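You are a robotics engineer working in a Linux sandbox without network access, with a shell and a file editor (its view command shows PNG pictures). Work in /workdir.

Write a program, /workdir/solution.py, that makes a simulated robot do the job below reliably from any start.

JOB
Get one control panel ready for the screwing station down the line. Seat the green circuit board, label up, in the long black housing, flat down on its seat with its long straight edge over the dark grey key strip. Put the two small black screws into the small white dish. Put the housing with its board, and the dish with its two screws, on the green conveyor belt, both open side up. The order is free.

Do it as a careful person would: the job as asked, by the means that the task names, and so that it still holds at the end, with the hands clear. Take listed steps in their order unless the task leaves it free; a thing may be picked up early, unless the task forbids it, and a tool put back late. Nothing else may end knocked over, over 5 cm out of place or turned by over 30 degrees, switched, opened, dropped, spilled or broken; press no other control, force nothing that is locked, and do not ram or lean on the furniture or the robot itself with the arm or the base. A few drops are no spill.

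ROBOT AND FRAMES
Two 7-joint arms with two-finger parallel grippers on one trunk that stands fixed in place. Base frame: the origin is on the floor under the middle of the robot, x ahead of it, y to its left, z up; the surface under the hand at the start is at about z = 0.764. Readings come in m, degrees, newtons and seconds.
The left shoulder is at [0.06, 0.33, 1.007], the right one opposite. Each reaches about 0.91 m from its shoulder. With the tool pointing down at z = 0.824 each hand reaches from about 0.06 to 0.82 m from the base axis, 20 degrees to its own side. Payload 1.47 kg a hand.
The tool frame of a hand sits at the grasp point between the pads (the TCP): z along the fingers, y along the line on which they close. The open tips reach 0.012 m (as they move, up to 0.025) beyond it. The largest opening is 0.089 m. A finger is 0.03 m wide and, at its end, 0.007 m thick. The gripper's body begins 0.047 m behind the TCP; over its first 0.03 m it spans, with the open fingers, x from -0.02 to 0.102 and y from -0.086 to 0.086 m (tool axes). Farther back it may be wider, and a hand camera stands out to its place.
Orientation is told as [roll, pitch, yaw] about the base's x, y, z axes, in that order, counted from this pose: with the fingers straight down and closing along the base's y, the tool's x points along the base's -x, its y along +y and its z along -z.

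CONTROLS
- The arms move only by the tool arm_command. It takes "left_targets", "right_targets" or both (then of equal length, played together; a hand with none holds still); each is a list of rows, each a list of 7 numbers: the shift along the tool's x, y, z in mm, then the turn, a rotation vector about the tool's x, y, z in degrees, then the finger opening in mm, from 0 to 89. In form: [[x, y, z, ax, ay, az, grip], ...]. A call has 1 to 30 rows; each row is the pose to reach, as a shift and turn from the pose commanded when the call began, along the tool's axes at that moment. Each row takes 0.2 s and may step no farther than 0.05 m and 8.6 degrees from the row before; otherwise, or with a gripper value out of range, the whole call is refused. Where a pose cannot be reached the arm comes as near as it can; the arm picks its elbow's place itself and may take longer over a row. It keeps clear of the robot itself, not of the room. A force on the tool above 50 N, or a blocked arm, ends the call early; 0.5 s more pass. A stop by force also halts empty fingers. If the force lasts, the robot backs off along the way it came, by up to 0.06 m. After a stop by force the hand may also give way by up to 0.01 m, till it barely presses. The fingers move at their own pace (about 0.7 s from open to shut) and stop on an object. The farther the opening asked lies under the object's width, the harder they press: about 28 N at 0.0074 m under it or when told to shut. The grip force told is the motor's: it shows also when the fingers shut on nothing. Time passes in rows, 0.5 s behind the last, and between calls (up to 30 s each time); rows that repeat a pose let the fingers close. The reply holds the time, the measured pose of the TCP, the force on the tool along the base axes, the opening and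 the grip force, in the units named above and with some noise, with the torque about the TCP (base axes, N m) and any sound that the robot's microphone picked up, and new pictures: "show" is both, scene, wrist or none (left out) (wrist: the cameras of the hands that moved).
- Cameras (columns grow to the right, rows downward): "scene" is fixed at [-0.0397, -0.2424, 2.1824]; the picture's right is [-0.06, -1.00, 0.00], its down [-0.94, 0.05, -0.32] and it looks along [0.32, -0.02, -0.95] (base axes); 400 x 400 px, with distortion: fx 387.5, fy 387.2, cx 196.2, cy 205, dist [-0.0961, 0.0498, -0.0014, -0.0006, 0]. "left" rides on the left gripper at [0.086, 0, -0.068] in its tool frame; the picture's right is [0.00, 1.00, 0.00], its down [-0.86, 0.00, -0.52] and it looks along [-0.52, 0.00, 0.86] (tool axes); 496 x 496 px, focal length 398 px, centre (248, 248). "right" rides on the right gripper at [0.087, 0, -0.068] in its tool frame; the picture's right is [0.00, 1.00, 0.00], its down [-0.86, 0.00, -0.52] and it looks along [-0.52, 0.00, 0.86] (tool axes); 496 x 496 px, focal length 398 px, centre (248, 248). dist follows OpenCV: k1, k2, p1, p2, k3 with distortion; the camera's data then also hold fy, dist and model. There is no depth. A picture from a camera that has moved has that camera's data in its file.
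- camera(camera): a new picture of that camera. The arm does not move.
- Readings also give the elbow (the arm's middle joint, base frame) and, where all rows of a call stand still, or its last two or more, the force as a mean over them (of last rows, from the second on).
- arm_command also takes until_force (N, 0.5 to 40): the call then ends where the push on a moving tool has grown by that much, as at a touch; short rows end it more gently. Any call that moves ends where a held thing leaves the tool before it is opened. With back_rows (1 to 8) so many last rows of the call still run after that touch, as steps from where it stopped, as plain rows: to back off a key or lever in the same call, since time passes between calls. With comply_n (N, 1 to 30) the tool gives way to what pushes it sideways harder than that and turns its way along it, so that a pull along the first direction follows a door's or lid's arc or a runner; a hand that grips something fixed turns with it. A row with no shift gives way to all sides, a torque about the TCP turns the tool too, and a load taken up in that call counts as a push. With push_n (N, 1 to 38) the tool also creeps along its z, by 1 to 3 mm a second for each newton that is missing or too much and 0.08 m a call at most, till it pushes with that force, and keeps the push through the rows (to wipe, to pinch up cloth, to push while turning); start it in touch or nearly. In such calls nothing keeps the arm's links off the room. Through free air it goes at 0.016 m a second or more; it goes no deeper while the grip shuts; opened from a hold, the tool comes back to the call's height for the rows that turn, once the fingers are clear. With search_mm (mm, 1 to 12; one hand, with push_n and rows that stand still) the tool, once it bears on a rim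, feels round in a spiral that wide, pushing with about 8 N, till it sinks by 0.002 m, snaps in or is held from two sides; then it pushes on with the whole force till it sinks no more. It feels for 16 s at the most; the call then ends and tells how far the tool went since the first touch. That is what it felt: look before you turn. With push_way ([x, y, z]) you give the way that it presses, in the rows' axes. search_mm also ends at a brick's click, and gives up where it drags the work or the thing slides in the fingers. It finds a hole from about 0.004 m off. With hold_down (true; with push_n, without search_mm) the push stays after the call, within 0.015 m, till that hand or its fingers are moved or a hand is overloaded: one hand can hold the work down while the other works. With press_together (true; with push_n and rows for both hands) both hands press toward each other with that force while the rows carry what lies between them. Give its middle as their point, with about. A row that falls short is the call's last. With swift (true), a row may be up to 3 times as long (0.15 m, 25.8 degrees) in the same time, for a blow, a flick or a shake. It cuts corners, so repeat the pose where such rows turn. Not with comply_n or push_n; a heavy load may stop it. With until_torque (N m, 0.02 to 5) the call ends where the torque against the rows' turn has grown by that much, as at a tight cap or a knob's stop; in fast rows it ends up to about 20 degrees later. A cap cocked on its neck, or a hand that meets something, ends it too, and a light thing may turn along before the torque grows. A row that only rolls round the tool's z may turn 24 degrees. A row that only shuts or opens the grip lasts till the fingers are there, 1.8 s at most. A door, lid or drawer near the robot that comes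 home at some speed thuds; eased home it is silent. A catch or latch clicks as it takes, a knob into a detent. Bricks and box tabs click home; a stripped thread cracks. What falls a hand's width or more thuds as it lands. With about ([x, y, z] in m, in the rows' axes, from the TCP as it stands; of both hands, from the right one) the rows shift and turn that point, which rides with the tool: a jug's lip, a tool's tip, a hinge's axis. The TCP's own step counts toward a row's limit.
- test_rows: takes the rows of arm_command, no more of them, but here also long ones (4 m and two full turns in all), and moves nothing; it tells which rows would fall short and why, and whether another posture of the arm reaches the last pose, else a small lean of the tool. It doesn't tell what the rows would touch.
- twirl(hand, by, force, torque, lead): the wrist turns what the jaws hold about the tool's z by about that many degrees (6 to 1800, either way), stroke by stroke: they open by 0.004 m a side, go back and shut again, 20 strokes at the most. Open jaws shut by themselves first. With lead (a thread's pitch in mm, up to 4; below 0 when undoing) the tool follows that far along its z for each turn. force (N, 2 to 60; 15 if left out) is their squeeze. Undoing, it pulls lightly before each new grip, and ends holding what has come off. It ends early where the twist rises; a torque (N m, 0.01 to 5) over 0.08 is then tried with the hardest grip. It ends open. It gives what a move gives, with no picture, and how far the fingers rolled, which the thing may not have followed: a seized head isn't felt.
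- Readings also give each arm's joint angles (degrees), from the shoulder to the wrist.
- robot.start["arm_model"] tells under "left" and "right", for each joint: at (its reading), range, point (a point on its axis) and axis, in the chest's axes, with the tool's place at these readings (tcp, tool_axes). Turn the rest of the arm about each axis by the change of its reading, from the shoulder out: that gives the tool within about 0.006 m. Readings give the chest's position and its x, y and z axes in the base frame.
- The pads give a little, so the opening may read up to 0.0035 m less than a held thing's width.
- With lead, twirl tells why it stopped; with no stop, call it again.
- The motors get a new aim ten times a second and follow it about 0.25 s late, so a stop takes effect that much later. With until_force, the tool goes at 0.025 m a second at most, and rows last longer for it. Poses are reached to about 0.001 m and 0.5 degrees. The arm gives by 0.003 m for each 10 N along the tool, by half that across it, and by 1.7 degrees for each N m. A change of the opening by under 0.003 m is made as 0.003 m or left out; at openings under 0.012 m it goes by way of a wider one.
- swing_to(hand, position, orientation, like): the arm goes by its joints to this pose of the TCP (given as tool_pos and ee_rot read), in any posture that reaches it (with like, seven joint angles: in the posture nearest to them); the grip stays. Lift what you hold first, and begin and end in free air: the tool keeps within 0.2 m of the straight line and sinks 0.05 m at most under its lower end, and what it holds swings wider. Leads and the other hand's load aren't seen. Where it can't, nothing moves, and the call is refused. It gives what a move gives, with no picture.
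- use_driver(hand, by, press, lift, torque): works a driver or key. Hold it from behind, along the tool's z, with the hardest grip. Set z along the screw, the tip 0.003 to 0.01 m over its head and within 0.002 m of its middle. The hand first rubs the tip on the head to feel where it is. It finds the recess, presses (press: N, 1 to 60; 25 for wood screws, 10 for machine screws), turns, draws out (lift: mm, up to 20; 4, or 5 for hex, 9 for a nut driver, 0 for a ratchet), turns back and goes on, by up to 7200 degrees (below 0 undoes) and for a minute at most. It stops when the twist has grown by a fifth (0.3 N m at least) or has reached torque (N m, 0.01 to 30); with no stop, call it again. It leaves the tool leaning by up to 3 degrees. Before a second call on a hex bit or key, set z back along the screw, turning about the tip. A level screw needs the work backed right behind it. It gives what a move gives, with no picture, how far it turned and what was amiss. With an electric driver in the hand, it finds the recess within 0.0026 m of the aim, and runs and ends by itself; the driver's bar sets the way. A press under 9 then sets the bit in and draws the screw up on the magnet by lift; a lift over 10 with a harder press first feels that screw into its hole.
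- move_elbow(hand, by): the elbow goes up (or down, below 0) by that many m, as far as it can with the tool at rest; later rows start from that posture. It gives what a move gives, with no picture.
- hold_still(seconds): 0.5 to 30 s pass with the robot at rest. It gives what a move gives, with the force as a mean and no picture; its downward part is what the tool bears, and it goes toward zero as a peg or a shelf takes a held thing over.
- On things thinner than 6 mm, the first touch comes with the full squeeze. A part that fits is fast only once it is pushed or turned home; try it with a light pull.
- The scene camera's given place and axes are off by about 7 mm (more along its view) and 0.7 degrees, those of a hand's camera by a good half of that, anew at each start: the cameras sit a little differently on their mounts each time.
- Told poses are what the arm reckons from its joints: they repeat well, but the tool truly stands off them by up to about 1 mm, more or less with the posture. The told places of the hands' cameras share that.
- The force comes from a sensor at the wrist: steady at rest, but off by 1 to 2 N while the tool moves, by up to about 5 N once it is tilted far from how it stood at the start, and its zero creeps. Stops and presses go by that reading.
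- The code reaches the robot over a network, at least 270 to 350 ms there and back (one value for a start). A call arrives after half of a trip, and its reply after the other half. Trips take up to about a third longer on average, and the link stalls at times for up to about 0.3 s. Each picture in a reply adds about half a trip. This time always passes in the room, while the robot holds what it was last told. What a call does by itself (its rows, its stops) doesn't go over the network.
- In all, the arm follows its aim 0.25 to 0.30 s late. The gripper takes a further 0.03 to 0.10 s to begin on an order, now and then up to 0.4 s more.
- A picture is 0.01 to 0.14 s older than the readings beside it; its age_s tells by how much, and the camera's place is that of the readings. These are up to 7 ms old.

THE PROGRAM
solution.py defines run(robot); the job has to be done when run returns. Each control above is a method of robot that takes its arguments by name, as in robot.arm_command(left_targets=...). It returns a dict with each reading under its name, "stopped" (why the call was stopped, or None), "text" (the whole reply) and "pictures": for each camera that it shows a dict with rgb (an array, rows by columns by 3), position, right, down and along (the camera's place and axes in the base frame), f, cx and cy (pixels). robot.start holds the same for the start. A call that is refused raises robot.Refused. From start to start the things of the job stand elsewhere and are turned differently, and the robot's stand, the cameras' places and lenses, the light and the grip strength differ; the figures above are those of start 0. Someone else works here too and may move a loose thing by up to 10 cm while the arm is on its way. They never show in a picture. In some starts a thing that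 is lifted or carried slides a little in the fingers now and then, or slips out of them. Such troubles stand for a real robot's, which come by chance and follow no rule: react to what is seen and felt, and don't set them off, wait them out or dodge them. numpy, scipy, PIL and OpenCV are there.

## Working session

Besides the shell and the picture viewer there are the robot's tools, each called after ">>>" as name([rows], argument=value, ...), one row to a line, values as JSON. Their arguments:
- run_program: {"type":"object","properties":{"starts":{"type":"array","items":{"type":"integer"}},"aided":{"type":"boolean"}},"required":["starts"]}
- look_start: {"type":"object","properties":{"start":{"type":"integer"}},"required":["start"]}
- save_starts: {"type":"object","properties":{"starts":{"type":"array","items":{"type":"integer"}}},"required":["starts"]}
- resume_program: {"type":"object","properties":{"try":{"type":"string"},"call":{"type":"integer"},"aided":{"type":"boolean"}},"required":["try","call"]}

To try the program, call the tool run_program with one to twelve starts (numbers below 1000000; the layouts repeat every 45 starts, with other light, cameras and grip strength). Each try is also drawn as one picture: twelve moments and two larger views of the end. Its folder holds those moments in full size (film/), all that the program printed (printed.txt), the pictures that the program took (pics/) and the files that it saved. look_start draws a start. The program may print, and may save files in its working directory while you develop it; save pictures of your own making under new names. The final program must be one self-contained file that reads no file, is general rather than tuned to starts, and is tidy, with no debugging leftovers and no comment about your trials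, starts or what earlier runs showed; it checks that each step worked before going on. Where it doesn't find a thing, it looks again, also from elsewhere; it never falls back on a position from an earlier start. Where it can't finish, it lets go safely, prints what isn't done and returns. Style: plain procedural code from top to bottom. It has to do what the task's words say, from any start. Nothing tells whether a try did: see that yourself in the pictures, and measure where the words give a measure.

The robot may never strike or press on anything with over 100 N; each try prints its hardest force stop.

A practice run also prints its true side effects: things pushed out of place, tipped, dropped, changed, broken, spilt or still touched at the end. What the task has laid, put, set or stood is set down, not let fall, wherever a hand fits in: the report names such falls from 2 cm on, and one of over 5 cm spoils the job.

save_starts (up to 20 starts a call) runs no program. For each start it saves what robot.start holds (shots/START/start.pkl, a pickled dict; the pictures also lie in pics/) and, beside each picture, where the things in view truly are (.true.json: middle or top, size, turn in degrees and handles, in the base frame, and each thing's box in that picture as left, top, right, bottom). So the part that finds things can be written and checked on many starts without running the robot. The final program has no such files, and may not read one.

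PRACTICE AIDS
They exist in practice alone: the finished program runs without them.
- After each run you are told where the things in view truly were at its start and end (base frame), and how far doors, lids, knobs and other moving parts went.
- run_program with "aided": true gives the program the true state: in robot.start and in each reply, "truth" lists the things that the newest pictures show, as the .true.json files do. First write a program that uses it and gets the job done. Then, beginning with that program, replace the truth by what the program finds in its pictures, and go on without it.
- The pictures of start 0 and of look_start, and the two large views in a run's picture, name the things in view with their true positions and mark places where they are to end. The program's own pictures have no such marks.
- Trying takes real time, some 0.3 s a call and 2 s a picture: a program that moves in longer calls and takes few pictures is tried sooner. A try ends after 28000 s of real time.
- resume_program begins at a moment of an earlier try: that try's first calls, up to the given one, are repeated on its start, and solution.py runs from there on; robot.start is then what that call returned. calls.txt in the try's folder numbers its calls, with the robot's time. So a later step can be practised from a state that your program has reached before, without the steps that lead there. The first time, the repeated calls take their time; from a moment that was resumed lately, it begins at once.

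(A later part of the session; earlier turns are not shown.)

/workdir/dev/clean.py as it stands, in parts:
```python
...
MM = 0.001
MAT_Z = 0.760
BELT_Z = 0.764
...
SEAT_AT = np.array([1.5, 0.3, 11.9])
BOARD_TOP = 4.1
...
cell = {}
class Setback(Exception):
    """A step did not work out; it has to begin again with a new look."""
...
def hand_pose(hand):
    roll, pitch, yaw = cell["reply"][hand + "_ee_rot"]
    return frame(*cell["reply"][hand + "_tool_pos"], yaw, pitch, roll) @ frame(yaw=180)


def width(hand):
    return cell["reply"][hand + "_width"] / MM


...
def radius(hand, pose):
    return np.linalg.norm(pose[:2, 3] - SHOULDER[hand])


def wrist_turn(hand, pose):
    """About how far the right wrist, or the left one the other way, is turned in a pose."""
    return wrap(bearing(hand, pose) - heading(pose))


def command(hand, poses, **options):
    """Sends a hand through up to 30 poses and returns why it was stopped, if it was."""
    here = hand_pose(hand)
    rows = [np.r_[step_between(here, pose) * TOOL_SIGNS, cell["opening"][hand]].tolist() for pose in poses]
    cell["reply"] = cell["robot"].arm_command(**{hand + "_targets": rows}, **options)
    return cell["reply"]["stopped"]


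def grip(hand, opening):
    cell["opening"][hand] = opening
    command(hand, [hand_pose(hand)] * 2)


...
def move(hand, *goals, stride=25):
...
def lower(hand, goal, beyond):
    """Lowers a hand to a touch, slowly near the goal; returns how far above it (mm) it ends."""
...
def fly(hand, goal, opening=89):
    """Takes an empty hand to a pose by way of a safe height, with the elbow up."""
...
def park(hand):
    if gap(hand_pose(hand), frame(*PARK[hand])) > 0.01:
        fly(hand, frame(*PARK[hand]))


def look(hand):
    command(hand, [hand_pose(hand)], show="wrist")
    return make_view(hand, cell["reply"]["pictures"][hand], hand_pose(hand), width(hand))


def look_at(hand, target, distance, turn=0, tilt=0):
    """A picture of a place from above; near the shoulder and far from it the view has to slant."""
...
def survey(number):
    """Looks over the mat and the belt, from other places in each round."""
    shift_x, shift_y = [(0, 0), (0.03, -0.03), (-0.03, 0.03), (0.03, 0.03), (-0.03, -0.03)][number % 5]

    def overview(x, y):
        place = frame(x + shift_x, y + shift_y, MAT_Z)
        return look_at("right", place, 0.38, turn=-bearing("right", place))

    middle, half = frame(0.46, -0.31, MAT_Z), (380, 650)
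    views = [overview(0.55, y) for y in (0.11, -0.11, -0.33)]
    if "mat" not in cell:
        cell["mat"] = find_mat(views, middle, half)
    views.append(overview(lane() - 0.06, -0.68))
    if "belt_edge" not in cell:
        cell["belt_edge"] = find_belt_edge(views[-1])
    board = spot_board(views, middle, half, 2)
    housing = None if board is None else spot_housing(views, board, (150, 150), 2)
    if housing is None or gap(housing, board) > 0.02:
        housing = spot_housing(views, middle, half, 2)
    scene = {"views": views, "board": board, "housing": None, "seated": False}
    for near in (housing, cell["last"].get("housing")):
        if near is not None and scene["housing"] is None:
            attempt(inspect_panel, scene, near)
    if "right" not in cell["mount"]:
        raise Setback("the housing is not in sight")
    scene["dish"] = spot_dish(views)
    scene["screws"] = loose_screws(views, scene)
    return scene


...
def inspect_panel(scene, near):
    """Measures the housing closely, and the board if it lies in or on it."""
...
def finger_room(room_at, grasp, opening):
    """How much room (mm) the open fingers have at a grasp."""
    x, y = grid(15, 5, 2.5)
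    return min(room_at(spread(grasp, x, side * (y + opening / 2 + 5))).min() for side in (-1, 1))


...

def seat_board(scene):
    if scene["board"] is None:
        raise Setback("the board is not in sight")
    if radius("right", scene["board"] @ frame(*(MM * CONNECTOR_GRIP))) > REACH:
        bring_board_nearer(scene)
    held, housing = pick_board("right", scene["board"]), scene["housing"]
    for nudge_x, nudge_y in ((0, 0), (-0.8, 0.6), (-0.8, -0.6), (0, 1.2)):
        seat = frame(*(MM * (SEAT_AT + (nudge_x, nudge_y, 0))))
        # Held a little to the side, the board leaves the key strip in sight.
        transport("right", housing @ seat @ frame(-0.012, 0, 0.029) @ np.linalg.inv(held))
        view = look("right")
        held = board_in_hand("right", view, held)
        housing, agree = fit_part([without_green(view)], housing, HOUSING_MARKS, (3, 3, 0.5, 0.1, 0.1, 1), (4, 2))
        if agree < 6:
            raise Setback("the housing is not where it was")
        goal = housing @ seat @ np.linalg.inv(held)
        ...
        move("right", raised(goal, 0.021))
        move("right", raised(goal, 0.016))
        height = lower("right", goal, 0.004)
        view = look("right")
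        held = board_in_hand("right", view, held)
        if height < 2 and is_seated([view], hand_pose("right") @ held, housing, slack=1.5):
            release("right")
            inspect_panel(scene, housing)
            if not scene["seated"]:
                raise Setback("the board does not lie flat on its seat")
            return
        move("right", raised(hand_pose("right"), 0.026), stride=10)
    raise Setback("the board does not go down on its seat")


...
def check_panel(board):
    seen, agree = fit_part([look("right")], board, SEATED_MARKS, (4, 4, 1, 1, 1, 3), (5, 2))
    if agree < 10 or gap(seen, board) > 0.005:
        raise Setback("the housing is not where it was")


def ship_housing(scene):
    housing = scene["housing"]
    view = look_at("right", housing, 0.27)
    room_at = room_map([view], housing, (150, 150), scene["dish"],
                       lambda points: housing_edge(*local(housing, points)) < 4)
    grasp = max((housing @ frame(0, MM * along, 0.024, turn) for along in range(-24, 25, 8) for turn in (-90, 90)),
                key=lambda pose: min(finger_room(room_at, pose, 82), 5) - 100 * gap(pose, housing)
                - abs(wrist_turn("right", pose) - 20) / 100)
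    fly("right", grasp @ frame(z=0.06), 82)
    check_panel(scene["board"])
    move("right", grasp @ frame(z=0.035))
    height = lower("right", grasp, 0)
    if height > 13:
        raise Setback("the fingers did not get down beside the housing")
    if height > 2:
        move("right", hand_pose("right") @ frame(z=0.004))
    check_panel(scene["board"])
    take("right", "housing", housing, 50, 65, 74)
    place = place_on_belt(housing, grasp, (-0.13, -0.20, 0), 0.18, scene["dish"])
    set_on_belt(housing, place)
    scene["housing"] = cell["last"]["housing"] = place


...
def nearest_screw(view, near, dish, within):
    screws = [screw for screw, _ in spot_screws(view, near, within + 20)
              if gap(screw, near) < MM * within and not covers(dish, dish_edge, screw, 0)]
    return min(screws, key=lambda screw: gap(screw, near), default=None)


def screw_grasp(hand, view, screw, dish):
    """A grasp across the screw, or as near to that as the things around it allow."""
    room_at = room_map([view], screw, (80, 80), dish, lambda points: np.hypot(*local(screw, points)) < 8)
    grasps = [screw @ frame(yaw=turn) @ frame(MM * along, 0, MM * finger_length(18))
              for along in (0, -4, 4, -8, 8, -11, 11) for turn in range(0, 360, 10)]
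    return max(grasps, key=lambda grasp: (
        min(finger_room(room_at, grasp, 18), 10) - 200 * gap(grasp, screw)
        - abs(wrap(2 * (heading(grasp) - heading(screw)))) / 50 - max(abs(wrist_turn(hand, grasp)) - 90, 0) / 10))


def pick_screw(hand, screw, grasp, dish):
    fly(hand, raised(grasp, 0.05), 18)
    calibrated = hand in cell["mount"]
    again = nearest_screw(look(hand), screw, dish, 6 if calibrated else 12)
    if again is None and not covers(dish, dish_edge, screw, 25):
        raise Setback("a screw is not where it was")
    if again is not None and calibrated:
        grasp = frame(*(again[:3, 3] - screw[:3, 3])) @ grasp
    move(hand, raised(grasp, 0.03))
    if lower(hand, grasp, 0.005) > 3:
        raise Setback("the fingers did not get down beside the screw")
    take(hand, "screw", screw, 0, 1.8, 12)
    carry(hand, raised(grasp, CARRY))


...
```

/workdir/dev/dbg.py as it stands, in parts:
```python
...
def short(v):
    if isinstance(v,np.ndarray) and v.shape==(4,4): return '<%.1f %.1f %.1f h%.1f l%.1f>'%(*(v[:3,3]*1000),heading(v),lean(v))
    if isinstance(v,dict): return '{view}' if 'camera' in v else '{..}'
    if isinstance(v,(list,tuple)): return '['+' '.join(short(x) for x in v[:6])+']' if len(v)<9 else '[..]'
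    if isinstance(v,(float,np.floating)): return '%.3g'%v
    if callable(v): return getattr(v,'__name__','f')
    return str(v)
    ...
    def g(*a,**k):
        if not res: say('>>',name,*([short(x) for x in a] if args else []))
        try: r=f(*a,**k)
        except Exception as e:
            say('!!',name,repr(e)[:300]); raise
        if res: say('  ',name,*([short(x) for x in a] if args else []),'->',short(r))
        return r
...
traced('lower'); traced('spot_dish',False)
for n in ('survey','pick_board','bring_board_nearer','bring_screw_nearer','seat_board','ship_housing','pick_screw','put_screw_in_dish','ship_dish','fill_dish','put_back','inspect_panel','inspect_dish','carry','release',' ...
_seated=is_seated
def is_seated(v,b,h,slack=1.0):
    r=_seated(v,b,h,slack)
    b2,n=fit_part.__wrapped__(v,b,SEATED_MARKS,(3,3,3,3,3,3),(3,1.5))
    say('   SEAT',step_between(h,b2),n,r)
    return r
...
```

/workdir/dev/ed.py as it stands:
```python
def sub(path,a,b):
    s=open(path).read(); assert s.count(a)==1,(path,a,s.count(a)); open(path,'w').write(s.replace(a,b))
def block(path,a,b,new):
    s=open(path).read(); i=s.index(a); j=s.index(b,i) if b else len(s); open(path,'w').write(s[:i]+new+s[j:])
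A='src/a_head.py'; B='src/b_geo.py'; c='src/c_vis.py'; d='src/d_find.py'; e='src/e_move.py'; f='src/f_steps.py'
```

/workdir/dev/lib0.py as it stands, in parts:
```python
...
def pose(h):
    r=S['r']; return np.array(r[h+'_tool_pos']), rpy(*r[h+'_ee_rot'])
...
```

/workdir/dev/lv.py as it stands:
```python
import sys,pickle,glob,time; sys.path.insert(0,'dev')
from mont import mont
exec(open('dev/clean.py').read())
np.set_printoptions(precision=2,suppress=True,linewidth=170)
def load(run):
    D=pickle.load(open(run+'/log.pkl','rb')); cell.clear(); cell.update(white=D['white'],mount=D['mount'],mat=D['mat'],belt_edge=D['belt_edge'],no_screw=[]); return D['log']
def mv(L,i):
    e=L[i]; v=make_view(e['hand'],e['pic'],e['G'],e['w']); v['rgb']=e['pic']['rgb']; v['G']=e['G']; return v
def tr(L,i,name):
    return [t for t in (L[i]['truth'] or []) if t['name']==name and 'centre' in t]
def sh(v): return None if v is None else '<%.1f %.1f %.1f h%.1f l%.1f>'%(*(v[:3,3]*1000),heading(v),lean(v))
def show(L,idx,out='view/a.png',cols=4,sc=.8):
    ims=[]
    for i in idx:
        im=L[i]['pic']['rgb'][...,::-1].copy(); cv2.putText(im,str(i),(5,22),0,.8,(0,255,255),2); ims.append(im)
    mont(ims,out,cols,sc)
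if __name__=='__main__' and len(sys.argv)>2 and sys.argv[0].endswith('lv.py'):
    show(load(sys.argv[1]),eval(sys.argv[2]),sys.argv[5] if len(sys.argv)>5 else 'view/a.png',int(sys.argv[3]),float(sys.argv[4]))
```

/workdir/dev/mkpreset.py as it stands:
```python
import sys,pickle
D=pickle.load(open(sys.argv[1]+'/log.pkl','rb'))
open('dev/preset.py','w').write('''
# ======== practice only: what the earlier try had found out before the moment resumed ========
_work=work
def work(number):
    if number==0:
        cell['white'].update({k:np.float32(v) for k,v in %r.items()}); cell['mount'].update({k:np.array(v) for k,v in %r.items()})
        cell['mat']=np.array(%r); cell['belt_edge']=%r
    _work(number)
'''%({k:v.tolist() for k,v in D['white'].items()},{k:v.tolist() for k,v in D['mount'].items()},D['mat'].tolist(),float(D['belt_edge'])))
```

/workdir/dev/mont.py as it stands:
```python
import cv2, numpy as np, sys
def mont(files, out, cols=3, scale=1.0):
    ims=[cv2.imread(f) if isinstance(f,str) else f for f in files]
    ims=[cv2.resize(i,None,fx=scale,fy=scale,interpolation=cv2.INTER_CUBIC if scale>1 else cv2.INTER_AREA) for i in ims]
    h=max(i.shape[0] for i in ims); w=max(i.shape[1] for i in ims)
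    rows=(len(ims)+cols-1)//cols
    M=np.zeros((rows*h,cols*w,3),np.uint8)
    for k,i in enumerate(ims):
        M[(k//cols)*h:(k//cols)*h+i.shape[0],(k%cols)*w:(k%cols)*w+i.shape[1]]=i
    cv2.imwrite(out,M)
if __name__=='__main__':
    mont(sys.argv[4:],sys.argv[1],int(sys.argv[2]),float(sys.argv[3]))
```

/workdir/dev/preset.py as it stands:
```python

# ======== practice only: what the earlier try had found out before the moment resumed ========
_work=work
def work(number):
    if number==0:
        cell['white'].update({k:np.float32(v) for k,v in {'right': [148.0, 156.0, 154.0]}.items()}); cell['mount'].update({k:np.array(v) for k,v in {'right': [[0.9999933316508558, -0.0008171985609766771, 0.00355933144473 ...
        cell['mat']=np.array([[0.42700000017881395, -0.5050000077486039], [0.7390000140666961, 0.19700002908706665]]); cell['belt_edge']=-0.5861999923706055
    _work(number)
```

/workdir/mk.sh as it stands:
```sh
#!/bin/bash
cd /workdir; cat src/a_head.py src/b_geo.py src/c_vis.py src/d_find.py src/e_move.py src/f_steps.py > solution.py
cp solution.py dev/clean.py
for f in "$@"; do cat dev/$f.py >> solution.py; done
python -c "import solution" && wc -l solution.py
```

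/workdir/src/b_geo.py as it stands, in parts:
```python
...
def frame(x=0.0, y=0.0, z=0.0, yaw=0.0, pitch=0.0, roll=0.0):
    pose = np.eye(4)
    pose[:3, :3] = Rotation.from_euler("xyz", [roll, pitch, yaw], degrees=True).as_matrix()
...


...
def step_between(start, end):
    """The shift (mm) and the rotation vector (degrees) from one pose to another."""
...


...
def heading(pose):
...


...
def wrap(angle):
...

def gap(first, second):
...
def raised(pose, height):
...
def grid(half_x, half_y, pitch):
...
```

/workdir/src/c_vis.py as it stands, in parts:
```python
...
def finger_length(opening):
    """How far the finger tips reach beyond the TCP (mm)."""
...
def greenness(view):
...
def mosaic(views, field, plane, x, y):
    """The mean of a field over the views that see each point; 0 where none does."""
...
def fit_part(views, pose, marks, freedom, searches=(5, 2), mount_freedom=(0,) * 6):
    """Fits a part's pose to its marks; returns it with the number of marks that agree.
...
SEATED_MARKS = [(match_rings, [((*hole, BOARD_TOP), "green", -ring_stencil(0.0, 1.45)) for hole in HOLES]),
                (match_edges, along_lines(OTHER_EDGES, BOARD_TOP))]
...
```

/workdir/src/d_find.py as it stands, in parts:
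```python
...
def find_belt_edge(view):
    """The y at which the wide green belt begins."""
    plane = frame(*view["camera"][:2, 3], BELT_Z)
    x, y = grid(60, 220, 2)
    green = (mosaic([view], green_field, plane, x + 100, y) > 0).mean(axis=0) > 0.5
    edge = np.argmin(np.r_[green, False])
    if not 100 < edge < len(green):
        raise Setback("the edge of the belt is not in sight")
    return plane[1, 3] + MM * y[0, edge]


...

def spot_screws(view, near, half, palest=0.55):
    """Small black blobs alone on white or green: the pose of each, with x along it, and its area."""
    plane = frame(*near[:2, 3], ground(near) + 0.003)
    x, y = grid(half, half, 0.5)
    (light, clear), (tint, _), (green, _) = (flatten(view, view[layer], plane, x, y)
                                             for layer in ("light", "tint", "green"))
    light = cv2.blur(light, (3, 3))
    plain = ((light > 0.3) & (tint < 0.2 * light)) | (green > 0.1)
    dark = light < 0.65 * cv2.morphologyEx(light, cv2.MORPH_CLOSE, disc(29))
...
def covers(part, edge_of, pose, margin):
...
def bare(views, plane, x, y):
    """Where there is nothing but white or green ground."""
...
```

```bash
cd /workdir && python - <<'E'
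exec(open('dev/lv.py').read().split("if __name__")[0])
L=load('runs/017_start24'); M=load('runs/017_start21')
LL=[L[18],L[19],M[61],M[62]]
show(LL,[0,1,2,3],cols=2,sc=1)
E
```

```text
(no output)
```

View /workdir/view/a.png

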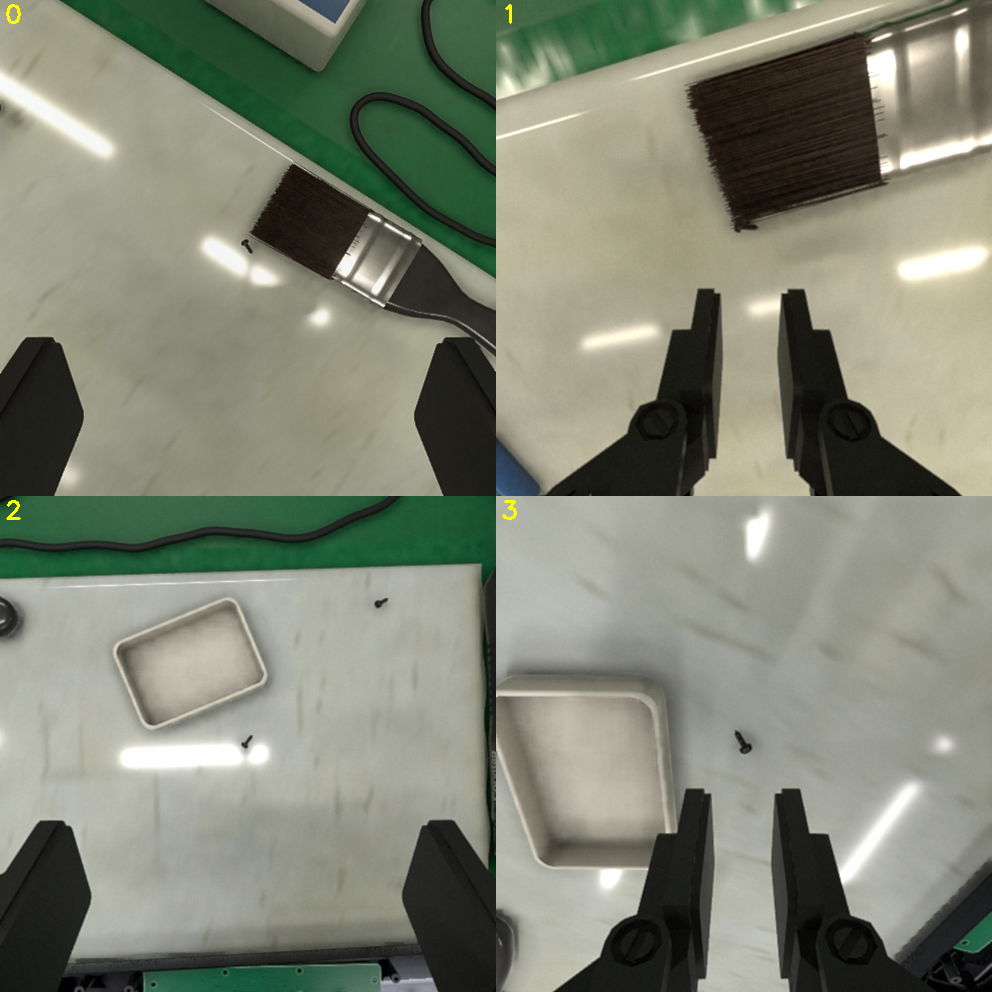

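```bash
cd /workdir && grep -nE " (18[5-9]|19[0-4])\.[0-9] s" runs/017_start21/calls.txt | cut -c1-60; grep -E "pick_screw|grip right 0" runs/016_start20/trace.txt | cut -c1-140; python dev/mkpreset.py runs/017_start21; cat > dev/exp.py <<'E'

def work(number):
    D=dict(PRE)
    cell['white'].update({k:np.float32(v) for k,v in D['white'].items()}); cell['mount'].update({k:np.array(v) for k,v in D['mount'].items()})
    cell['mat']=np.array(D['mat']); cell['belt_edge']=D['belt_edge']
    scene=dict(board=None,housing=None,seated=False)
    def state(tag):
        inspect_panel(scene,frame(.405,-.355,.76))
        print(tag,step_between(scene['housing'],scene['board']),short(scene['housing']),scene['seated'])
    state('first')
    for N in (10,20,30):
        b=scene['board']; g=b@frame(0.008,-0.036,MM*(BOARD_TOP+finger_length(0)))
        fly('right',g@frame(z=.05),12); move('right',g@frame(z=.02))
        h=lower('right',g,.004)
        r=command('right',[hand_pose('right')]*8,push_n=N)
        print(N,'h',h,r,(hand_pose('right')[2,3]-g[2,3])*1000,cell['reply']['right_wrist_force'])
        move('right',raised(hand_pose('right'),.04))
        state(str(N))
        if scene['seated']: break
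E
python - <<'E'
import pickle
D=pickle.load(open('/workdir/runs/017_start21/log.pkl','rb'))
open('/workdir/dev/pre.py','w').write('\nPRE=%r\n'%dict(white={k:v.tolist() for k,v in D['white'].items()},mount={k:v.tolist() for k,v in D['mount'].items()},mat=D['mat'].tolist(),belt_edge=float(D['belt_edge'])))
E
./mk.sh dbg pre exp
```

```text
84:84 185.7 s arm_command
85:85 187.1 s arm_command
86:86 188.6 s arm_command
87:87 190.1 s arm_command
88:88 192.8 s swing_to
 248.0 >> pick_screw right <640.1 -381.0 760.0 h170.9 l0.0> <642.2 -391.8 784.7 h-79.1 l0.0> <636.6 -340.8 759.8 h-74.3 l0.0>
 260.9    grip right 0 5.6 26.5
1270 solution.py
```

>>> resume_program(try="017_start21", call=88, aided=true)

```text
start 21: the program ran to its end; ended at 305 s after 54 calls; force stops 0; side effects: panel housing was let fall 4 cm into its place; picture: runs/018_start21/film.png
truly, at the start (base frame, m): circuit board middle [0.564, 0.127, 0.765], turned -165.0 degrees; board seat top [0.421, -0.298, 0.772], turned -90.0 degrees; screw dish top [0.628, -0.317, 0.762], turned 110.0 degrees; small black screw middle [0.578, -0.351, 0.762], turned 47.0 degrees; panel housing middle [0.419, -0.299, 0.775], turned -90.0 degrees; conveyor belt middle [0.285, -0.836, 0.728], turned -90.0 degrees; screw dish middle [0.628, -0.317, 0.769], turned 110.0 degrees; screwdriver bit middle [0.466, -0.528, 0.771], turned to -0.0 degrees (shut 0.0, open 360.0); torque ring middle [0.499, -0.528, 0.771], turned to -0.0 degrees (shut -90.0, open 90.0); screwdriver trigger middle [0.558, -0.53, 0.795], turned to -0.0 degrees (shut 0.0, open 9.0); electric screwdriver middle [0.593, -0.528, 0.771], turned -90.0 degrees; silicone key strip middle [0.44, -0.299, 0.767], turned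 -90.0 degrees; direction switch middle [0.665, -0.535, 0.791], slid to 0.005 (shut -0.005, open 0.005); broad dust brush middle [0.661, -0.09, 0.768], turned 92.0 degrees; silicone key strip middle [0.537, 0.217, 0.768], turned -2.0 degrees; lot card middle [0.416, 0.25, 0.761], turned -90.0 degrees
truly, at the end (base frame, m): circuit board middle [0.407, -0.357, 0.777], turned -90.0 degrees; board seat top [0.408, -0.356, 0.772], turned -90.0 degrees; screw dish top [0.628, -0.317, 0.762], turned 110.0 degrees; panel housing middle [0.406, -0.357, 0.775], turned -90.0 degrees; conveyor belt middle [0.285, -0.836, 0.728], turned -90.0 degrees; screw dish middle [0.628, -0.317, 0.769], turned 110.0 degrees; screwdriver bit middle [0.466, -0.528, 0.771], turned to -0.0 degrees (shut 0.0, open 360.0); torque ring middle [0.499, -0.528, 0.771], turned to -0.0 degrees (shut -90.0, open 90.0); screwdriver trigger middle [0.558, -0.53, 0.795], turned to -0.0 degrees (shut 0.0, open 9.0); lot card middle [0.416, 0.25, 0.761], turned -90.0 degrees; silicone key strip middle [0.427, -0.357, 0.767], turned -90.0 degrees; electric screwdriver middle [0.593, -0.528, 0.771], turned -90.0 degrees; silicone key strip middle [0.543, 0.283, 0.768], turned -3.0 degrees; silicone key strip middle [0.539, 0.261, 0.768], turned -3.0 degrees; key strip tray middle [0.54, 0.25, 0.771], turned -92.0 degrees; silicone key strip middle [0.543, 0.239, 0.768], turned -1.0 degrees
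truly, parts that move: screwdriver bit turns from 0 (shut) to 360 (open) degrees: -0 at the start, -0 to -0 on the way, -0 at the end; torque ring turns from -90 (shut) to 90 (open) degrees: -0 at the start, -0 to -0 on the way, -0 at the end; screwdriver trigger turns from 0 (shut) to 9 (open) degrees: -0 at the start, -0 to -0 on the way, -0 at the end; direction switch slides from -5 (shut) to 5 (open) mm: 5 at the start, 5 to 5 on the way, 5 at the end; test button slides from 0 (shut) to 4 (open) mm: -0 at the start, -0 to -0 on the way, -0 at the end; tester power switch turns from -12 (shut) to 12 (open) degrees: -12 at the start, -12 to -12 on the way, -12 at the end; counter reset button slides from 0 (shut) to 4 (open) mm: -0 at the start, -0 to -0 on the way, -0 at the end; screwdriver speed dial turns from -45 (shut) to 45 (open) degrees: 45 at the start, 45 to 45 on the way, 45 at the end
first [ 1.93 -0.21 12.77 -2.67 -2.18  0.01] <404.8 -352.6 760.0 h0.0 l0.2> False
10 h 5.233539402338172 None 4.33353940233816 [-3.6, 0.8, 9.4]
10 [ 1.91 -0.22 12.67 -2.33 -2.36  0.03] <405.0 -352.7 759.8 h0.0 l0.2> False
20 h 0.18060521392193607 None -0.9193947860780538 [-7.7, 2.6, 19.4]
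20 [ 1.93 -0.26 12.77 -1.97 -2.73  0.04] <405.3 -353.7 760.0 h-0.1 l0.2> False
30 h 6.160296466482196 None -1.4397035335178554 [2.5, 0.5, 0.5]
30 [ 0.56 -1.5  11.72  0.28 -1.18  0.11] <405.5 -354.3 760.1 h-0.1 l0.1> True
Not done: the board is not seated in the housing; the housing is not on the belt; the two screws are not in the dish; the dish is not on the belt
t 304.7 pics 12
```

```bash
cd /workdir && grep -h " 0.025 -> " runs/0{09,10,11,12,13,17}*/trace.txt 2>/dev/null | awk '{printf "%.0f ",$NF}'; echo; cat > dev/exp.py <<'E'

def work(number):
    park('right'); park('left')
    scene=survey(0); place=min(scene['screws'],key=lambda s:radius('right',s)); home=frame(.56,-.15,MAT_Z); out=[]
    for press in (0,1):
      for turn in (15,25,30,35,45,55,65,75,90,30,45,60):
        view=look_at('right',place,.27); s=nearest_screw(view,place,scene['dish'],40)
        if s is None: print(out,'lost'); return
        g=min((s@frame(yaw=turn+k)@frame(z=MM*finger_length(18)) for k in (0,180)),key=lambda p:abs(wrist_turn('right',p)))
        move('right',raised(g,.05)); grip('right',18); move('right',raised(g,.02)); h=lower('right',g,.005)
        if press: command('right',[raised(hand_pose('right'),-.001)])
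        cell['opening']['right']=0; r=command('right',[hand_pose('right')]*2); w=width('right'); fz=cell['reply']['right_wrist_force'][2]
        move('right',raised(g,.01)); w2=width('right')
        out.append('%d:%d h%.1f w%.1f/%.1f f%.0f%s'%(press,turn,h,w,w2,fz,' STOP' if r else ''))
        place=s
        if w2>1.5:
            t=frame(*(home[:3,3]-s[:3,3]))@g; move('right',raised(t,.01)); lower('right',t,.003); place=home
        grip('right',18); move('right',raised(hand_pose('right'),.03))
    print('; '.join(out))
E
./mk.sh dbg exp
```

```text
0 -1 -0 -1 0 -0 1 -0 -2 0 -0 3 5 -0 -0 -0 5 -0 8 3 3 1 0 -0 0 0 1 1 0 1 5 
1268 solution.py
```

>>> run_program(starts=[27], aided=true)

```text
start 27: the program ran to its end; ended at 73 s after 31 calls; force stops 0; side effects: none; picture: runs/019_start27/film.png
truly, at the start (base frame, m): circuit board middle [0.594, 0.092, 0.765], turned 178.0 degrees; board seat top [0.471, -0.248, 0.772], turned -90.0 degrees; small black screw middle [0.615, -0.203, 0.762], turned -44.0 degrees; screw dish top [0.579, -0.295, 0.762], turned 81.0 degrees; small black screw middle [0.633, -0.127, 0.762], turned 3.0 degrees; panel housing middle [0.469, -0.249, 0.775], turned -90.0 degrees; conveyor belt middle [0.335, -0.786, 0.728], turned -90.0 degrees; screw dish middle [0.579, -0.295, 0.769], turned 81.0 degrees; screwdriver bit middle [0.516, -0.478, 0.771], turned to -0.0 degrees (shut 0.0, open 360.0); broad dust brush middle [0.711, -0.04, 0.768], turned 92.0 degrees; silicone key strip middle [0.49, -0.249, 0.767], turned -90.0 degrees; torque ring middle [0.549, -0.478, 0.771], turned to -0.0 degrees (shut -90.0, open 90.0); screwdriver trigger middle [0.608, -0.48, 0.795], turned to -0.0 degrees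 (shut 0.0, open 9.0); silicone key strip middle [0.587, 0.267, 0.768], turned -2.0 degrees; lot card middle [0.466, 0.3, 0.761], turned -90.0 degrees; silicone key strip middle [0.593, 0.289, 0.768], turned -1.0 degrees
truly, at the end (base frame, m): circuit board middle [0.594, 0.092, 0.765], turned 178.0 degrees; board seat top [0.471, -0.248, 0.772], turned -90.0 degrees; small black screw middle [0.681, -0.19, 0.762], turned -44.0 degrees; screw dish top [0.579, -0.295, 0.762], turned 81.0 degrees; small black screw middle [0.633, -0.127, 0.762], turned 3.0 degrees; panel housing middle [0.469, -0.249, 0.775], turned -90.0 degrees; conveyor belt middle [0.335, -0.786, 0.728], turned -90.0 degrees; screw dish middle [0.579, -0.295, 0.769], turned 81.0 degrees; screwdriver bit middle [0.516, -0.478, 0.771], turned to -0.0 degrees (shut 0.0, open 360.0); lot card middle [0.466, 0.3, 0.761], turned -90.0 degrees; torque ring middle [0.549, -0.478, 0.771], turned to -0.0 degrees (shut -90.0, open 90.0); screwdriver trigger middle [0.608, -0.48, 0.795], turned to -0.0 degrees (shut 0.0, open 9.0); silicone key strip middle [0.593, 0.333, 0.768], turned -3.0 degrees; silicone key strip middle [0.589, 0.311, 0.768], turned -3.0 degrees; key strip tray middle [0.59, 0.3, 0.771], turned -92.0 degrees; silicone key strip middle [0.593, 0.289, 0.768], turned -1.0 degrees
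truly, parts that move: screwdriver bit turns from 0 (shut) to 360 (open) degrees: -0 at the start, -0 to -0 on the way, -0 at the end; torque ring turns from -90 (shut) to 90 (open) degrees: -0 at the start, -0 to -0 on the way, -0 at the end; screwdriver trigger turns from 0 (shut) to 9 (open) degrees: -0 at the start, -0 to -0 on the way, -0 at the end; tester power switch turns from -12 (shut) to 12 (open) degrees: -12 at the start, -12 to -12 on the way, -12 at the end; direction switch slides from -5 (shut) to 5 (open) mm: 5 at the start, 5 to 5 on the way, 5 at the end; screwdriver speed dial turns from -45 (shut) to 45 (open) degrees: 45 at the start, 45 to 45 on the way, 45 at the end
['0:15 h1.3 w0.0/0.0 f0'] lost
Not done: the board is not seated in the housing; the housing is not on the belt; the two screws are not in the dish; the dish is not on the belt
t 73.0 pics 9
```

```bash
cd /workdir && sed -i "s/scene\['dish'\],40)/scene['dish'],120)/; s/move('right',raised(g,.05)); grip('right',18);/fly('right',raised(g,.05),18);/" dev/exp.py && ./mk.sh dbg exp
```

```text
1268 solution.py
```

>>> run_program(starts=[28], aided=true)

```text
start 28: the program ran to its end; ended at 941 s after 509 calls; force stops 0; side effects: none; picture: runs/020_start28/film.png
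truly, at the start (base frame, m): circuit board middle [0.391, -0.026, 0.765], turned -43.0 degrees; board seat top [0.371, -0.298, 0.772], turned -90.0 degrees; small black screw middle [0.496, -0.167, 0.762], turned 111.0 degrees; screw dish top [0.61, -0.371, 0.762], turned -108.0 degrees; small black screw middle [0.561, -0.074, 0.762], turned -145.0 degrees; panel housing middle [0.369, -0.299, 0.775], turned -90.0 degrees; conveyor belt middle [0.235, -0.836, 0.728], turned -90.0 degrees; screw dish middle [0.61, -0.371, 0.769], turned -108.0 degrees; broad dust brush middle [0.611, -0.09, 0.768], turned 92.0 degrees; silicone key strip middle [0.39, -0.299, 0.767], turned -90.0 degrees; screwdriver bit middle [0.416, -0.528, 0.771], turned to -0.0 degrees (shut 0.0, open 360.0); screwdriver trigger middle [0.508, -0.53, 0.795], turned to -0.0 degrees (shut 0.0, open 9.0); torque ring middle [0.449, -0.528, 0.771], turned to -0.0 degrees (shut -90.0, open 90.0); electric screwdriver middle [0.543, -0.528, 0.771], turned -90.0 degrees; tester power switch middle [0.751, 0.057, 0.808], turned to -12.0 degrees (shut -12.0, open 12.0); direction switch middle [0.615, -0.535, 0.791], slid to 0.005 (shut -0.005, open 0.005)
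truly, at the end (base frame, m): circuit board middle [0.391, -0.026, 0.765], turned -43.0 degrees; board seat top [0.371, -0.298, 0.772], turned -90.0 degrees; small black screw middle [0.495, -0.088, 0.762], turned 124.0 degrees; screw dish top [0.61, -0.371, 0.762], turned -108.0 degrees; small black screw middle [0.561, -0.15, 0.762], turned 2.0 degrees; panel housing middle [0.369, -0.299, 0.775], turned -90.0 degrees; conveyor belt middle [0.235, -0.836, 0.728], turned -90.0 degrees; screw dish middle [0.61, -0.371, 0.769], turned -108.0 degrees; screwdriver bit middle [0.416, -0.528, 0.771], turned to -0.0 degrees (shut 0.0, open 360.0); torque ring middle [0.449, -0.528, 0.771], turned to -0.0 degrees (shut -90.0, open 90.0); screwdriver trigger middle [0.508, -0.53, 0.795], turned to -0.0 degrees (shut 0.0, open 9.0); electric screwdriver middle [0.543, -0.528, 0.771], turned -90.0 degrees; lot card middle [0.366, 0.25, 0.761], turned -90.0 degrees; silicone key strip middle [0.493, 0.283, 0.768], turned -3.0 degrees; silicone key strip middle [0.489, 0.261, 0.768], turned -3.0 degrees; key strip tray middle [0.49, 0.25, 0.771], turned -92.0 degrees
truly, parts that move: screwdriver bit turns from 0 (shut) to 360 (open) degrees: -0 at the start, -0 to -0 on the way, -0 at the end; screwdriver trigger turns from 0 (shut) to 9 (open) degrees: -0 at the start, -0 to -0 on the way, -0 at the end; torque ring turns from -90 (shut) to 90 (open) degrees: -0 at the start, -0 to -0 on the way, -0 at the end; tester power switch turns from -12 (shut) to 12 (open) degrees: -12 at the start, -12 to -12 on the way, -12 at the end; direction switch slides from -5 (shut) to 5 (open) mm: 5 at the start, 5 to 5 on the way, 5 at the end; tester lid turns from 0 (shut) to 100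 (open) degrees: -0 at the start, -0 to -0 on the way, -0 at the end; test button slides from 0 (shut) to 4 (open) mm: -0 at the start, -0 to -0 on the way, -0 at the end; screwdriver speed dial turns from -45 (shut) to 45 (open) degrees: 45 at the start, 45 to 45 on the way, 45 at the end
Setback: the edge of the belt is not in sight
Setback: the edge of the belt is not in sight
Setback: the edge of the belt is not in sight
Setback: the edge of the belt is not in sight
Setback: the edge of the belt is not in sight
Setback: the edge of the belt is not in sight
Setback: the edge of the belt is not in sight
Setback: the edge of the belt is not in sight
Setback: the edge of the belt is not in sight
Setback: the right hand was stopped in row 1 (right hand): the held thing left the tool; the commanded pose is now the measured one
0:15 h0.6 w5.3/5.3 f-0; 0:25 h0.8 w5.3/5.3 f0; 0:30 h0.7 w5.3/5.3 f0; 0:35 h0.6 w5.3/5.3 f0; 0:45 h0.7 w5.3/5.3 f0; 0:55 h0.6 w5.6/5.6 f1; 0:65 h0.6 w5.3/5.3 f0; 0:75 h0.7 w0.0/0.0 f0; 0:90 h0.6 w5.3/5.3 f0; 0:30 h0.7 w5.3/5.3 f0; 0:45 h0.6 w5.3/5.3 f1; 0:60 h0.5 w5.3/5.3 f0; 1:15 h0.6 w5.3/5.3 f2; 1:25 h0.6 w5.3/5.3 f3; 1:30 h0.4 w5.6/5.6 f3; 1:35 h0.7 w5.3/5.3 f2; 1:45 h0.7 w5.3/5.3 f2; 1:55 h0.7 w5.3/5.3 f3; 1:65 h0.5 w5.6/5.6 f2; 1:75 h0.7 w5.3/5.3 f4; 1:90 h0.5 w4.7/4.7 f3; 1:30 h0.6 w5.3/5.3 f2; 1:45 h0.6 w5.6/5.6 f2; 1:60 h0.5 w5.3/5.3 f3
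Not done: the board is not seated in the housing; the housing is not on the belt; the two screws are not in the dish; the dish is not on the belt
t 940.5 pics 76
```

```bash
cd /workdir && python - <<'E'
exec(open('dev/lv.py').read().split("if __name__")[0])
L=load('runs/020_start28'); cell['mount']={}
v=mv(L,3)
plane = frame(*v["camera"][:2, 3], BELT_Z); x, y = grid(60, 220, 2)
g=(mosaic([v], green_field, plane, x + 100, y) > 0).mean(axis=0)
print(sh(plane)); print(np.round(g[::3],1))
a=L[3]['pic']['rgb'][...,::-1]; b=np.uint8(127*(greenness(v)+1))
cv2.imwrite('view/a.png',np.hstack([a,cv2.cvtColor(b,8)]))
E
```

```text
<358.2 -680.3 764.0 h0.0 l0.0>
[0.3 0.8 0.9 0.9 0.9 0.9 0.9 0.9 0.9 0.9 0.9 0.9 0.9 0.9 0.9 0.9 0.9 0.9 0.9 0.9 0.9 0.9 0.9 0.9 0.9 0.9 0.9 0.9 0.9 0.9 0.9 0.9 0.9 0.9 0.9 0.9 0.9 0.9 0.9 0.9 0.9 0.9
 0.9 0.9 0.9 0.9 0.9 0.9 0.9 0.9 0.9 0.9 0.9 0.  0.  0.  0.  0.  0.  0.  0.3 0.3 0.  0.  0.1 0.1 0.  0.  0.  0.  0.  0.  0.  0. ]
```

View /workdir/view/a.png

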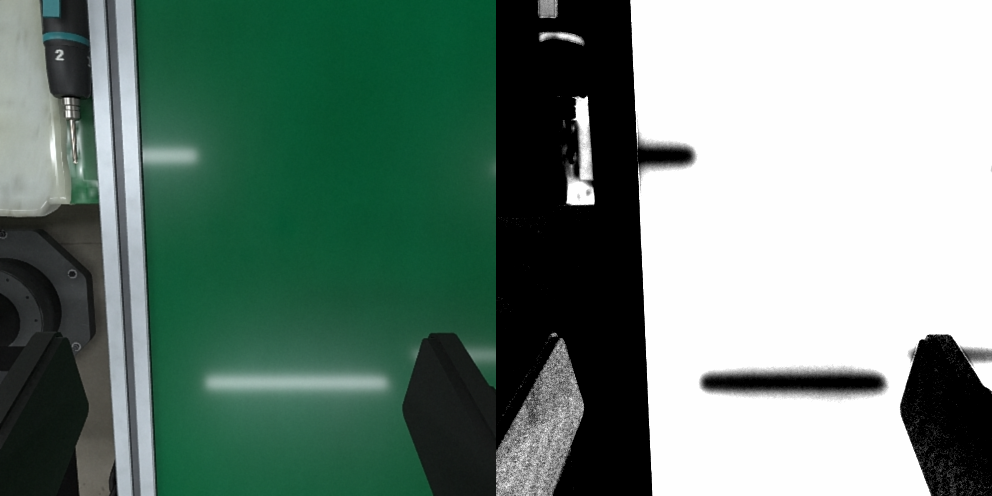

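```bash
cd /workdir && cat > /tmp/e5.py <<'E'
exec(open('dev/ed.py').read())
sub(d,'''    edge = np.argmin(np.r_[green, False])
    if not 100 < edge < len(green):''','''    first = green.argmax()
    edge = first + np.argmin(np.r_[green[first:], False])
    if not first + 80 < edge < len(green):''')
block(d,'def is_seated','def spot_screws','''def off_seat(board, housing):
    """How far (mm, degrees) the board is off its seat, along and about each axis."""
    return np.abs(step_between(housing @ frame(*(MM * SEAT_AT)), board))


def is_seated(views, board, housing, slack=1.0):
    board, agree = fit_part(views, board, SEATED_MARKS, (3, 3, 3, 3, 3, 3), (3, 1.5))
    return agree >= 15 * len(views) and (off_seat(board, housing) < slack * np.array([3, 3, 1.2, 1, 1.8, 2])).all()


''')
sub(f,'''    scene = {"views": views, "board": board, "housing": None, "seated": False}
''','''    scene = dict(cell["scene"], views=views, board=board, housing=None, seated=False)
''')
sub(f,'''def ship_housing(scene):''','''def press_board(scene):
    """Presses down the higher end of a board that has got stuck just over its seat."""
    board = scene["board"]
    end = max((board @ frame(0.003, y, MM * (BOARD_TOP + finger_length(0))) for y in (-0.028, 0.032)),
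              key=lambda pose: pose[2, 3])
    goal = min((end @ frame(yaw=turn) for turn in (-90, 90)), key=lambda pose: abs(wrist_turn("right", pose)))
    fly("right", raised(goal, 0.05), 0)
    check_panel(board)
    move("right", raised(goal, 0.02))
    if lower("right", goal, 0.004) < 4:
        command("right", [hand_pose("right")] * 8, push_n=30)
    move("right", raised(goal, 0.04), stride=12)
    inspect_panel(scene, scene["housing"])


def ship_housing(scene):''')
sub(f,'''    if not scene["seated"]:
        seat_board(scene)
''','''    if scene["board"] is None:
        raise Setback("the board is not in sight")
    if not scene["seated"] and (off_seat(scene["board"], scene["housing"]) < (3, 3, 3, 5, 5, 2)).all():
        press_board(scene)
    if not scene["seated"]:
        seat_board(scene)
''')
sub(f,'''def seat_board(scene):
    if scene["board"] is None:
        raise Setback("the board is not in sight")
''','''def seat_board(scene):
''')
sub(f,'''    return max(grasps, key=lambda grasp: (
        min(finger_room(room_at, grasp, 18), 10) - 200 * gap(grasp, screw)
        - abs(wrap(2 * (heading(grasp) - heading(screw)))) / 50 - max(abs(wrist_turn(hand, grasp)) - 90, 0) / 10))
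''','''    return max(grasps, key=lambda grasp: (
        np.interp(finger_room(room_at, grasp, 18), [-20, 1, 3, 10], [-100, 0, 3, 5]) - (gap(grasp, screw) / 0.007) ** 2
        - abs(wrap(2 * (heading(grasp) - heading(screw)))) / 50 - max(abs(wrist_turn(hand, grasp)) - 90, 0) / 10))
''')
sub(f,'''    calibrated = hand in cell["mount"]
    again = nearest_screw(look(hand), screw, dish, 6 if calibrated else 12)
    if again is None and not covers(dish, dish_edge, screw, 25):
        raise Setback("a screw is not where it was")
    if again is not None and calibrated:
''','''    view, calibrated = look(hand), hand in cell["mount"]
    again = nearest_screw(view, screw, dish, 6 if calibrated else 12)
    # In this slanting view a screw may hide behind the dish or merge with something dark.
    if again is None and bare([view], screw, *grid(8, 8, 1)).all() and not covers(dish, dish_edge, screw, 25):
        raise Setback("a screw is not where it was")
    if again is not None and calibrated:
''')
sub(f,'''        raise Setback("the fingers did not get down beside the screw")
''','''        raise Setback("the fingers did not get down beside the screw")
    move(hand, raised(hand_pose(hand), -0.001))
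''')
sub('dev/dbg.py',"'bring_board_nearer',","'press_board','bring_board_nearer',")
E
python /tmp/e5.py && python dev/mkpreset.py runs/017_start21 && ./mk.sh dbg preset
```

```text
1281 solution.py
```

>>> resume_program(try="017_start21", call=88, aided=true)

```text
start 21: the program ran to its end; ended at 608 s after 203 calls; force stops 1, the hardest at 50 N; side effects: none; picture: runs/021_start21/film.png
truly, at the start (base frame, m): circuit board middle [0.564, 0.127, 0.765], turned -165.0 degrees; board seat top [0.421, -0.298, 0.772], turned -90.0 degrees; screw dish top [0.628, -0.317, 0.762], turned 110.0 degrees; small black screw middle [0.578, -0.351, 0.762], turned 47.0 degrees; panel housing middle [0.419, -0.299, 0.775], turned -90.0 degrees; conveyor belt middle [0.285, -0.836, 0.728], turned -90.0 degrees; screw dish middle [0.628, -0.317, 0.769], turned 110.0 degrees; screwdriver bit middle [0.466, -0.528, 0.771], turned to -0.0 degrees (shut 0.0, open 360.0); torque ring middle [0.499, -0.528, 0.771], turned to -0.0 degrees (shut -90.0, open 90.0); screwdriver trigger middle [0.558, -0.53, 0.795], turned to -0.0 degrees (shut 0.0, open 9.0); electric screwdriver middle [0.593, -0.528, 0.771], turned -90.0 degrees; silicone key strip middle [0.44, -0.299, 0.767], turned -90.0 degrees; direction switch middle [0.665, -0.535, 0.791], slid to 0.005 (shut -0.005, open 0.005); broad dust brush middle [0.661, -0.09, 0.768], turned 92.0 degrees; silicone key strip middle [0.537, 0.217, 0.768], turned -2.0 degrees; lot card middle [0.416, 0.25, 0.761], turned -90.0 degrees
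truly, at the end (base frame, m): circuit board middle [0.279, -0.763, 0.781], turned -90.0 degrees; board seat top [0.278, -0.763, 0.776], turned -90.0 degrees; screw dish top [0.407, -0.693, 0.766], turned 90.0 degrees; panel housing middle [0.276, -0.764, 0.779], turned -90.0 degrees; conveyor belt middle [0.285, -0.836, 0.728], turned -90.0 degrees; screw dish middle [0.407, -0.693, 0.773], turned 90.0 degrees; screwdriver bit middle [0.466, -0.528, 0.771], turned to -0.0 degrees (shut 0.0, open 360.0); torque ring middle [0.499, -0.528, 0.771], turned to -0.0 degrees (shut -90.0, open 90.0); screwdriver trigger middle [0.558, -0.53, 0.795], turned to -0.0 degrees (shut 0.0, open 9.0); lot card middle [0.416, 0.25, 0.761], turned -90.0 degrees; electric screwdriver middle [0.593, -0.528, 0.771], turned -90.0 degrees; silicone key strip middle [0.543, 0.283, 0.768], turned -3.0 degrees; silicone key strip middle [0.539, 0.261, 0.768], turned -3.0 degrees; key strip tray middle [0.54, 0.25, 0.771], turned -92.0 degrees; silicone key strip middle [0.543, 0.239, 0.768], turned -1.0 degrees; inspection stamp middle [0.45, 0.685, 0.792], turned 0.0 degrees
truly, parts that move: screwdriver bit turns from 0 (shut) to 360 (open) degrees: -0 at the start, -0 to -0 on the way, -0 at the end; torque ring turns from -90 (shut) to 90 (open) degrees: -0 at the start, -0 to -0 on the way, -0 at the end; screwdriver trigger turns from 0 (shut) to 9 (open) degrees: -0 at the start, -0 to -0 on the way, -0 at the end; direction switch slides from -5 (shut) to 5 (open) mm: 5 at the start, 5 to 5 on the way, 5 at the end; tester power switch turns from -12 (shut) to 12 (open) degrees: -12 at the start, -12 to -12 on the way, -12 at the end; tester lid turns from 0 (shut) to 100 (open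) degrees: -0 at the start, -0 to -0 on the way, -0 at the end; screwdriver speed dial turns from -45 (shut) to 45 (open) degrees: 45 at the start, 45 to 45 on the way, 45 at the end; supply power switch turns from -12 (shut) to 12 (open) degrees: 12 at the start, 12 to 12 on the way, 12 at the end
Setback: the right hand fell short of its goal
Setback: the right hand fell short of its goal
The panel and its screws are on the belt.
t 607.5 pics 52
```

```bash
cd /workdir && grep -E "!!|STOP|>> (press|pick_s|survey|take)|SEAT|lower|grip right 0" runs/021_start21/trace.txt | cut -c1-190 | sed 's/(right hand): //'; grep -B4 -A1 "!! .*fell short" runs/021_start21/trace.txt | cut -c1-170 | head -14
```

```text
 192.8 >> survey 0
 224.5    SEAT [ 2.   -0.28 13.07 -2.86 -1.56  0.08] 153 False
 224.5 >> press_board {..}
 232.0    grip right 0 0.0 19.8
 243.2    lower right <408.6 -379.3 803.4 h-90.0 l3.8> 0.004 -> -1.25
 247.3 !! press_board Setback('the right hand fell short of its goal')
 253.6 >> survey 1
 285.3    SEAT [ 2.05 -0.24 12.79 -2.36 -1.96  0.03] 149 False
 285.3 >> press_board {..}
 292.5    grip right 0 0.0 22.3
 303.8    lower right <409.2 -379.5 802.8 h-90.0 l3.4> 0.004 -> -1.02
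 307.9 !! press_board Setback('the right hand fell short of its goal')
 314.0 >> survey 2
 342.5    SEAT [ 2.09 -0.25 12.73 -1.94 -2.28  0.08] 153 False
 342.5 >> press_board {..}
 349.4    grip right 0 0.0 22.7
 360.6    lower right <409.7 -379.9 802.5 h-89.9 l3.5> 0.004 -> -1.23
 363.4    STOP stopped in row 8 the force on the tool passed its limit at 50 N (the readings are from after the stop); the commanded pose is now the measured one
 381.5    SEAT [ 2.53 -0.34 12.75 -1.16  0.03  0.48] 150 False
 396.3    lower right <404.9 -402.9 802.8 h0.6 l1.5> 0.003 -> -0.184
 397.4 >> take right board <409.2 -353.1 772.8 h0.6 l1.5> 0 4.5 10
 399.1    grip right 0 6.7 27.8
 410.1    lower right <403.2 -404.0 801.6 h0.3 l0.1> 0.004 -> 0.422
 411.1    SEAT [ 1.57 -0.38 12.18  0.1  -0.45  0.06] 24 True
 430.0    SEAT [ 1.83 -0.93 12.23  0.11 -0.63  0.02] 151 True
 448.0    lower right <406.3 -351.7 784.0 h-89.9 l0.2> 0 -> -0.142
 449.1 >> take right housing <406.2 -351.8 760.0 h0.1 l0.2> 50 65 74
 463.6    lower right <276.8 -760.3 788.1 h-90.0 l0.5> 0.025 -> 4.74
 476.9 >> pick_screw right <577.3 -349.3 760.0 h141.9 l0.0> <574.1 -346.8 784.7 h-38.1 l0.0> <627.8 -315.8 759.7 h20.2 l0.0>
 487.8    lower right <573.6 -346.9 784.7 h-38.1 l0.0> 0.005 -> 0.7
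 488.9 >> take right screw <577.3 -349.3 760.0 h141.9 l0.0> 0 1.8 12
 490.6    grip right 0 5.1 26.7
 500.9    lower right <632.4 -329.2 787.3 h-69.7 l0.0> 0.004 -> 1.57
 515.5 >> pick_screw right <666.8 -441.8 760.0 h118.4 l0.0> <666.8 -441.8 784.7 h-61.6 l0.0> <627.8 -315.7 759.8 h20.2 l0.0>
 526.8    lower right <666.6 -441.8 784.7 h-61.6 l0.0> 0.005 -> 0.7
 527.9 >> take right screw <666.8 -441.8 760.0 h118.4 l0.0> 0 1.8 12
 529.5    grip right 0 5.1 26.4
 540.5    lower right <622.1 -301.3 787.2 h-69.8 l0.0> 0.004 -> 1.77
 565.5    lower right <627.3 -315.3 783.3 h-69.7 l0.1> 0 -> -0.767
 565.5 >> take right dish <627.3 -315.3 759.8 h20.3 l0.1> 45 55 64
 578.9    lower right <407.2 -689.9 786.7 h-89.9 l0.2> 0.025 -> -0.132
 601.8    SEAT [ 2.63 -0.96 12.09 -0.04  0.06  0.12] 144 True
 238.7    PIC 7 right <408.4 -379.5 853.2 h-89.9 l3.9> w0.0 [-13 -14   6 153  -2  38  84]
 238.7    fit_part -> [<406.9 -352.3 772.6 h-0.0 l3.2> 22]
 243.2    touch stopped in row 10 (right hand): the force on the tool change [0.3 0.  0.5]
 243.2    lower right <408.6 -379.3 803.4 h-90.0 l3.8> 0.004 -> -1.25
 247.3 !! press_board Setback('the right hand fell short of its goal')
 250.7    grip right 89 88.8 0.1
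--
 299.1    PIC 15 right <408.9 -379.1 853.2 h-89.7 l3.2> w0.0 [-18 -14  11 152   1  38  82]
 299.1    fit_part -> [<407.6 -352.2 772.4 h-0.1 l2.8> 23]
 303.8    touch stopped in row 10 (right hand): the force on the tool change [-0.1 -0.2  0.6]
 303.8    lower right <409.2 -379.5 802.8 h-90.0 l3.4> 0.004 -> -1.02
 307.9 !! press_board Setback('the right hand fell short of its goal')
 311.3    grip right 89 88.8 0.0
```

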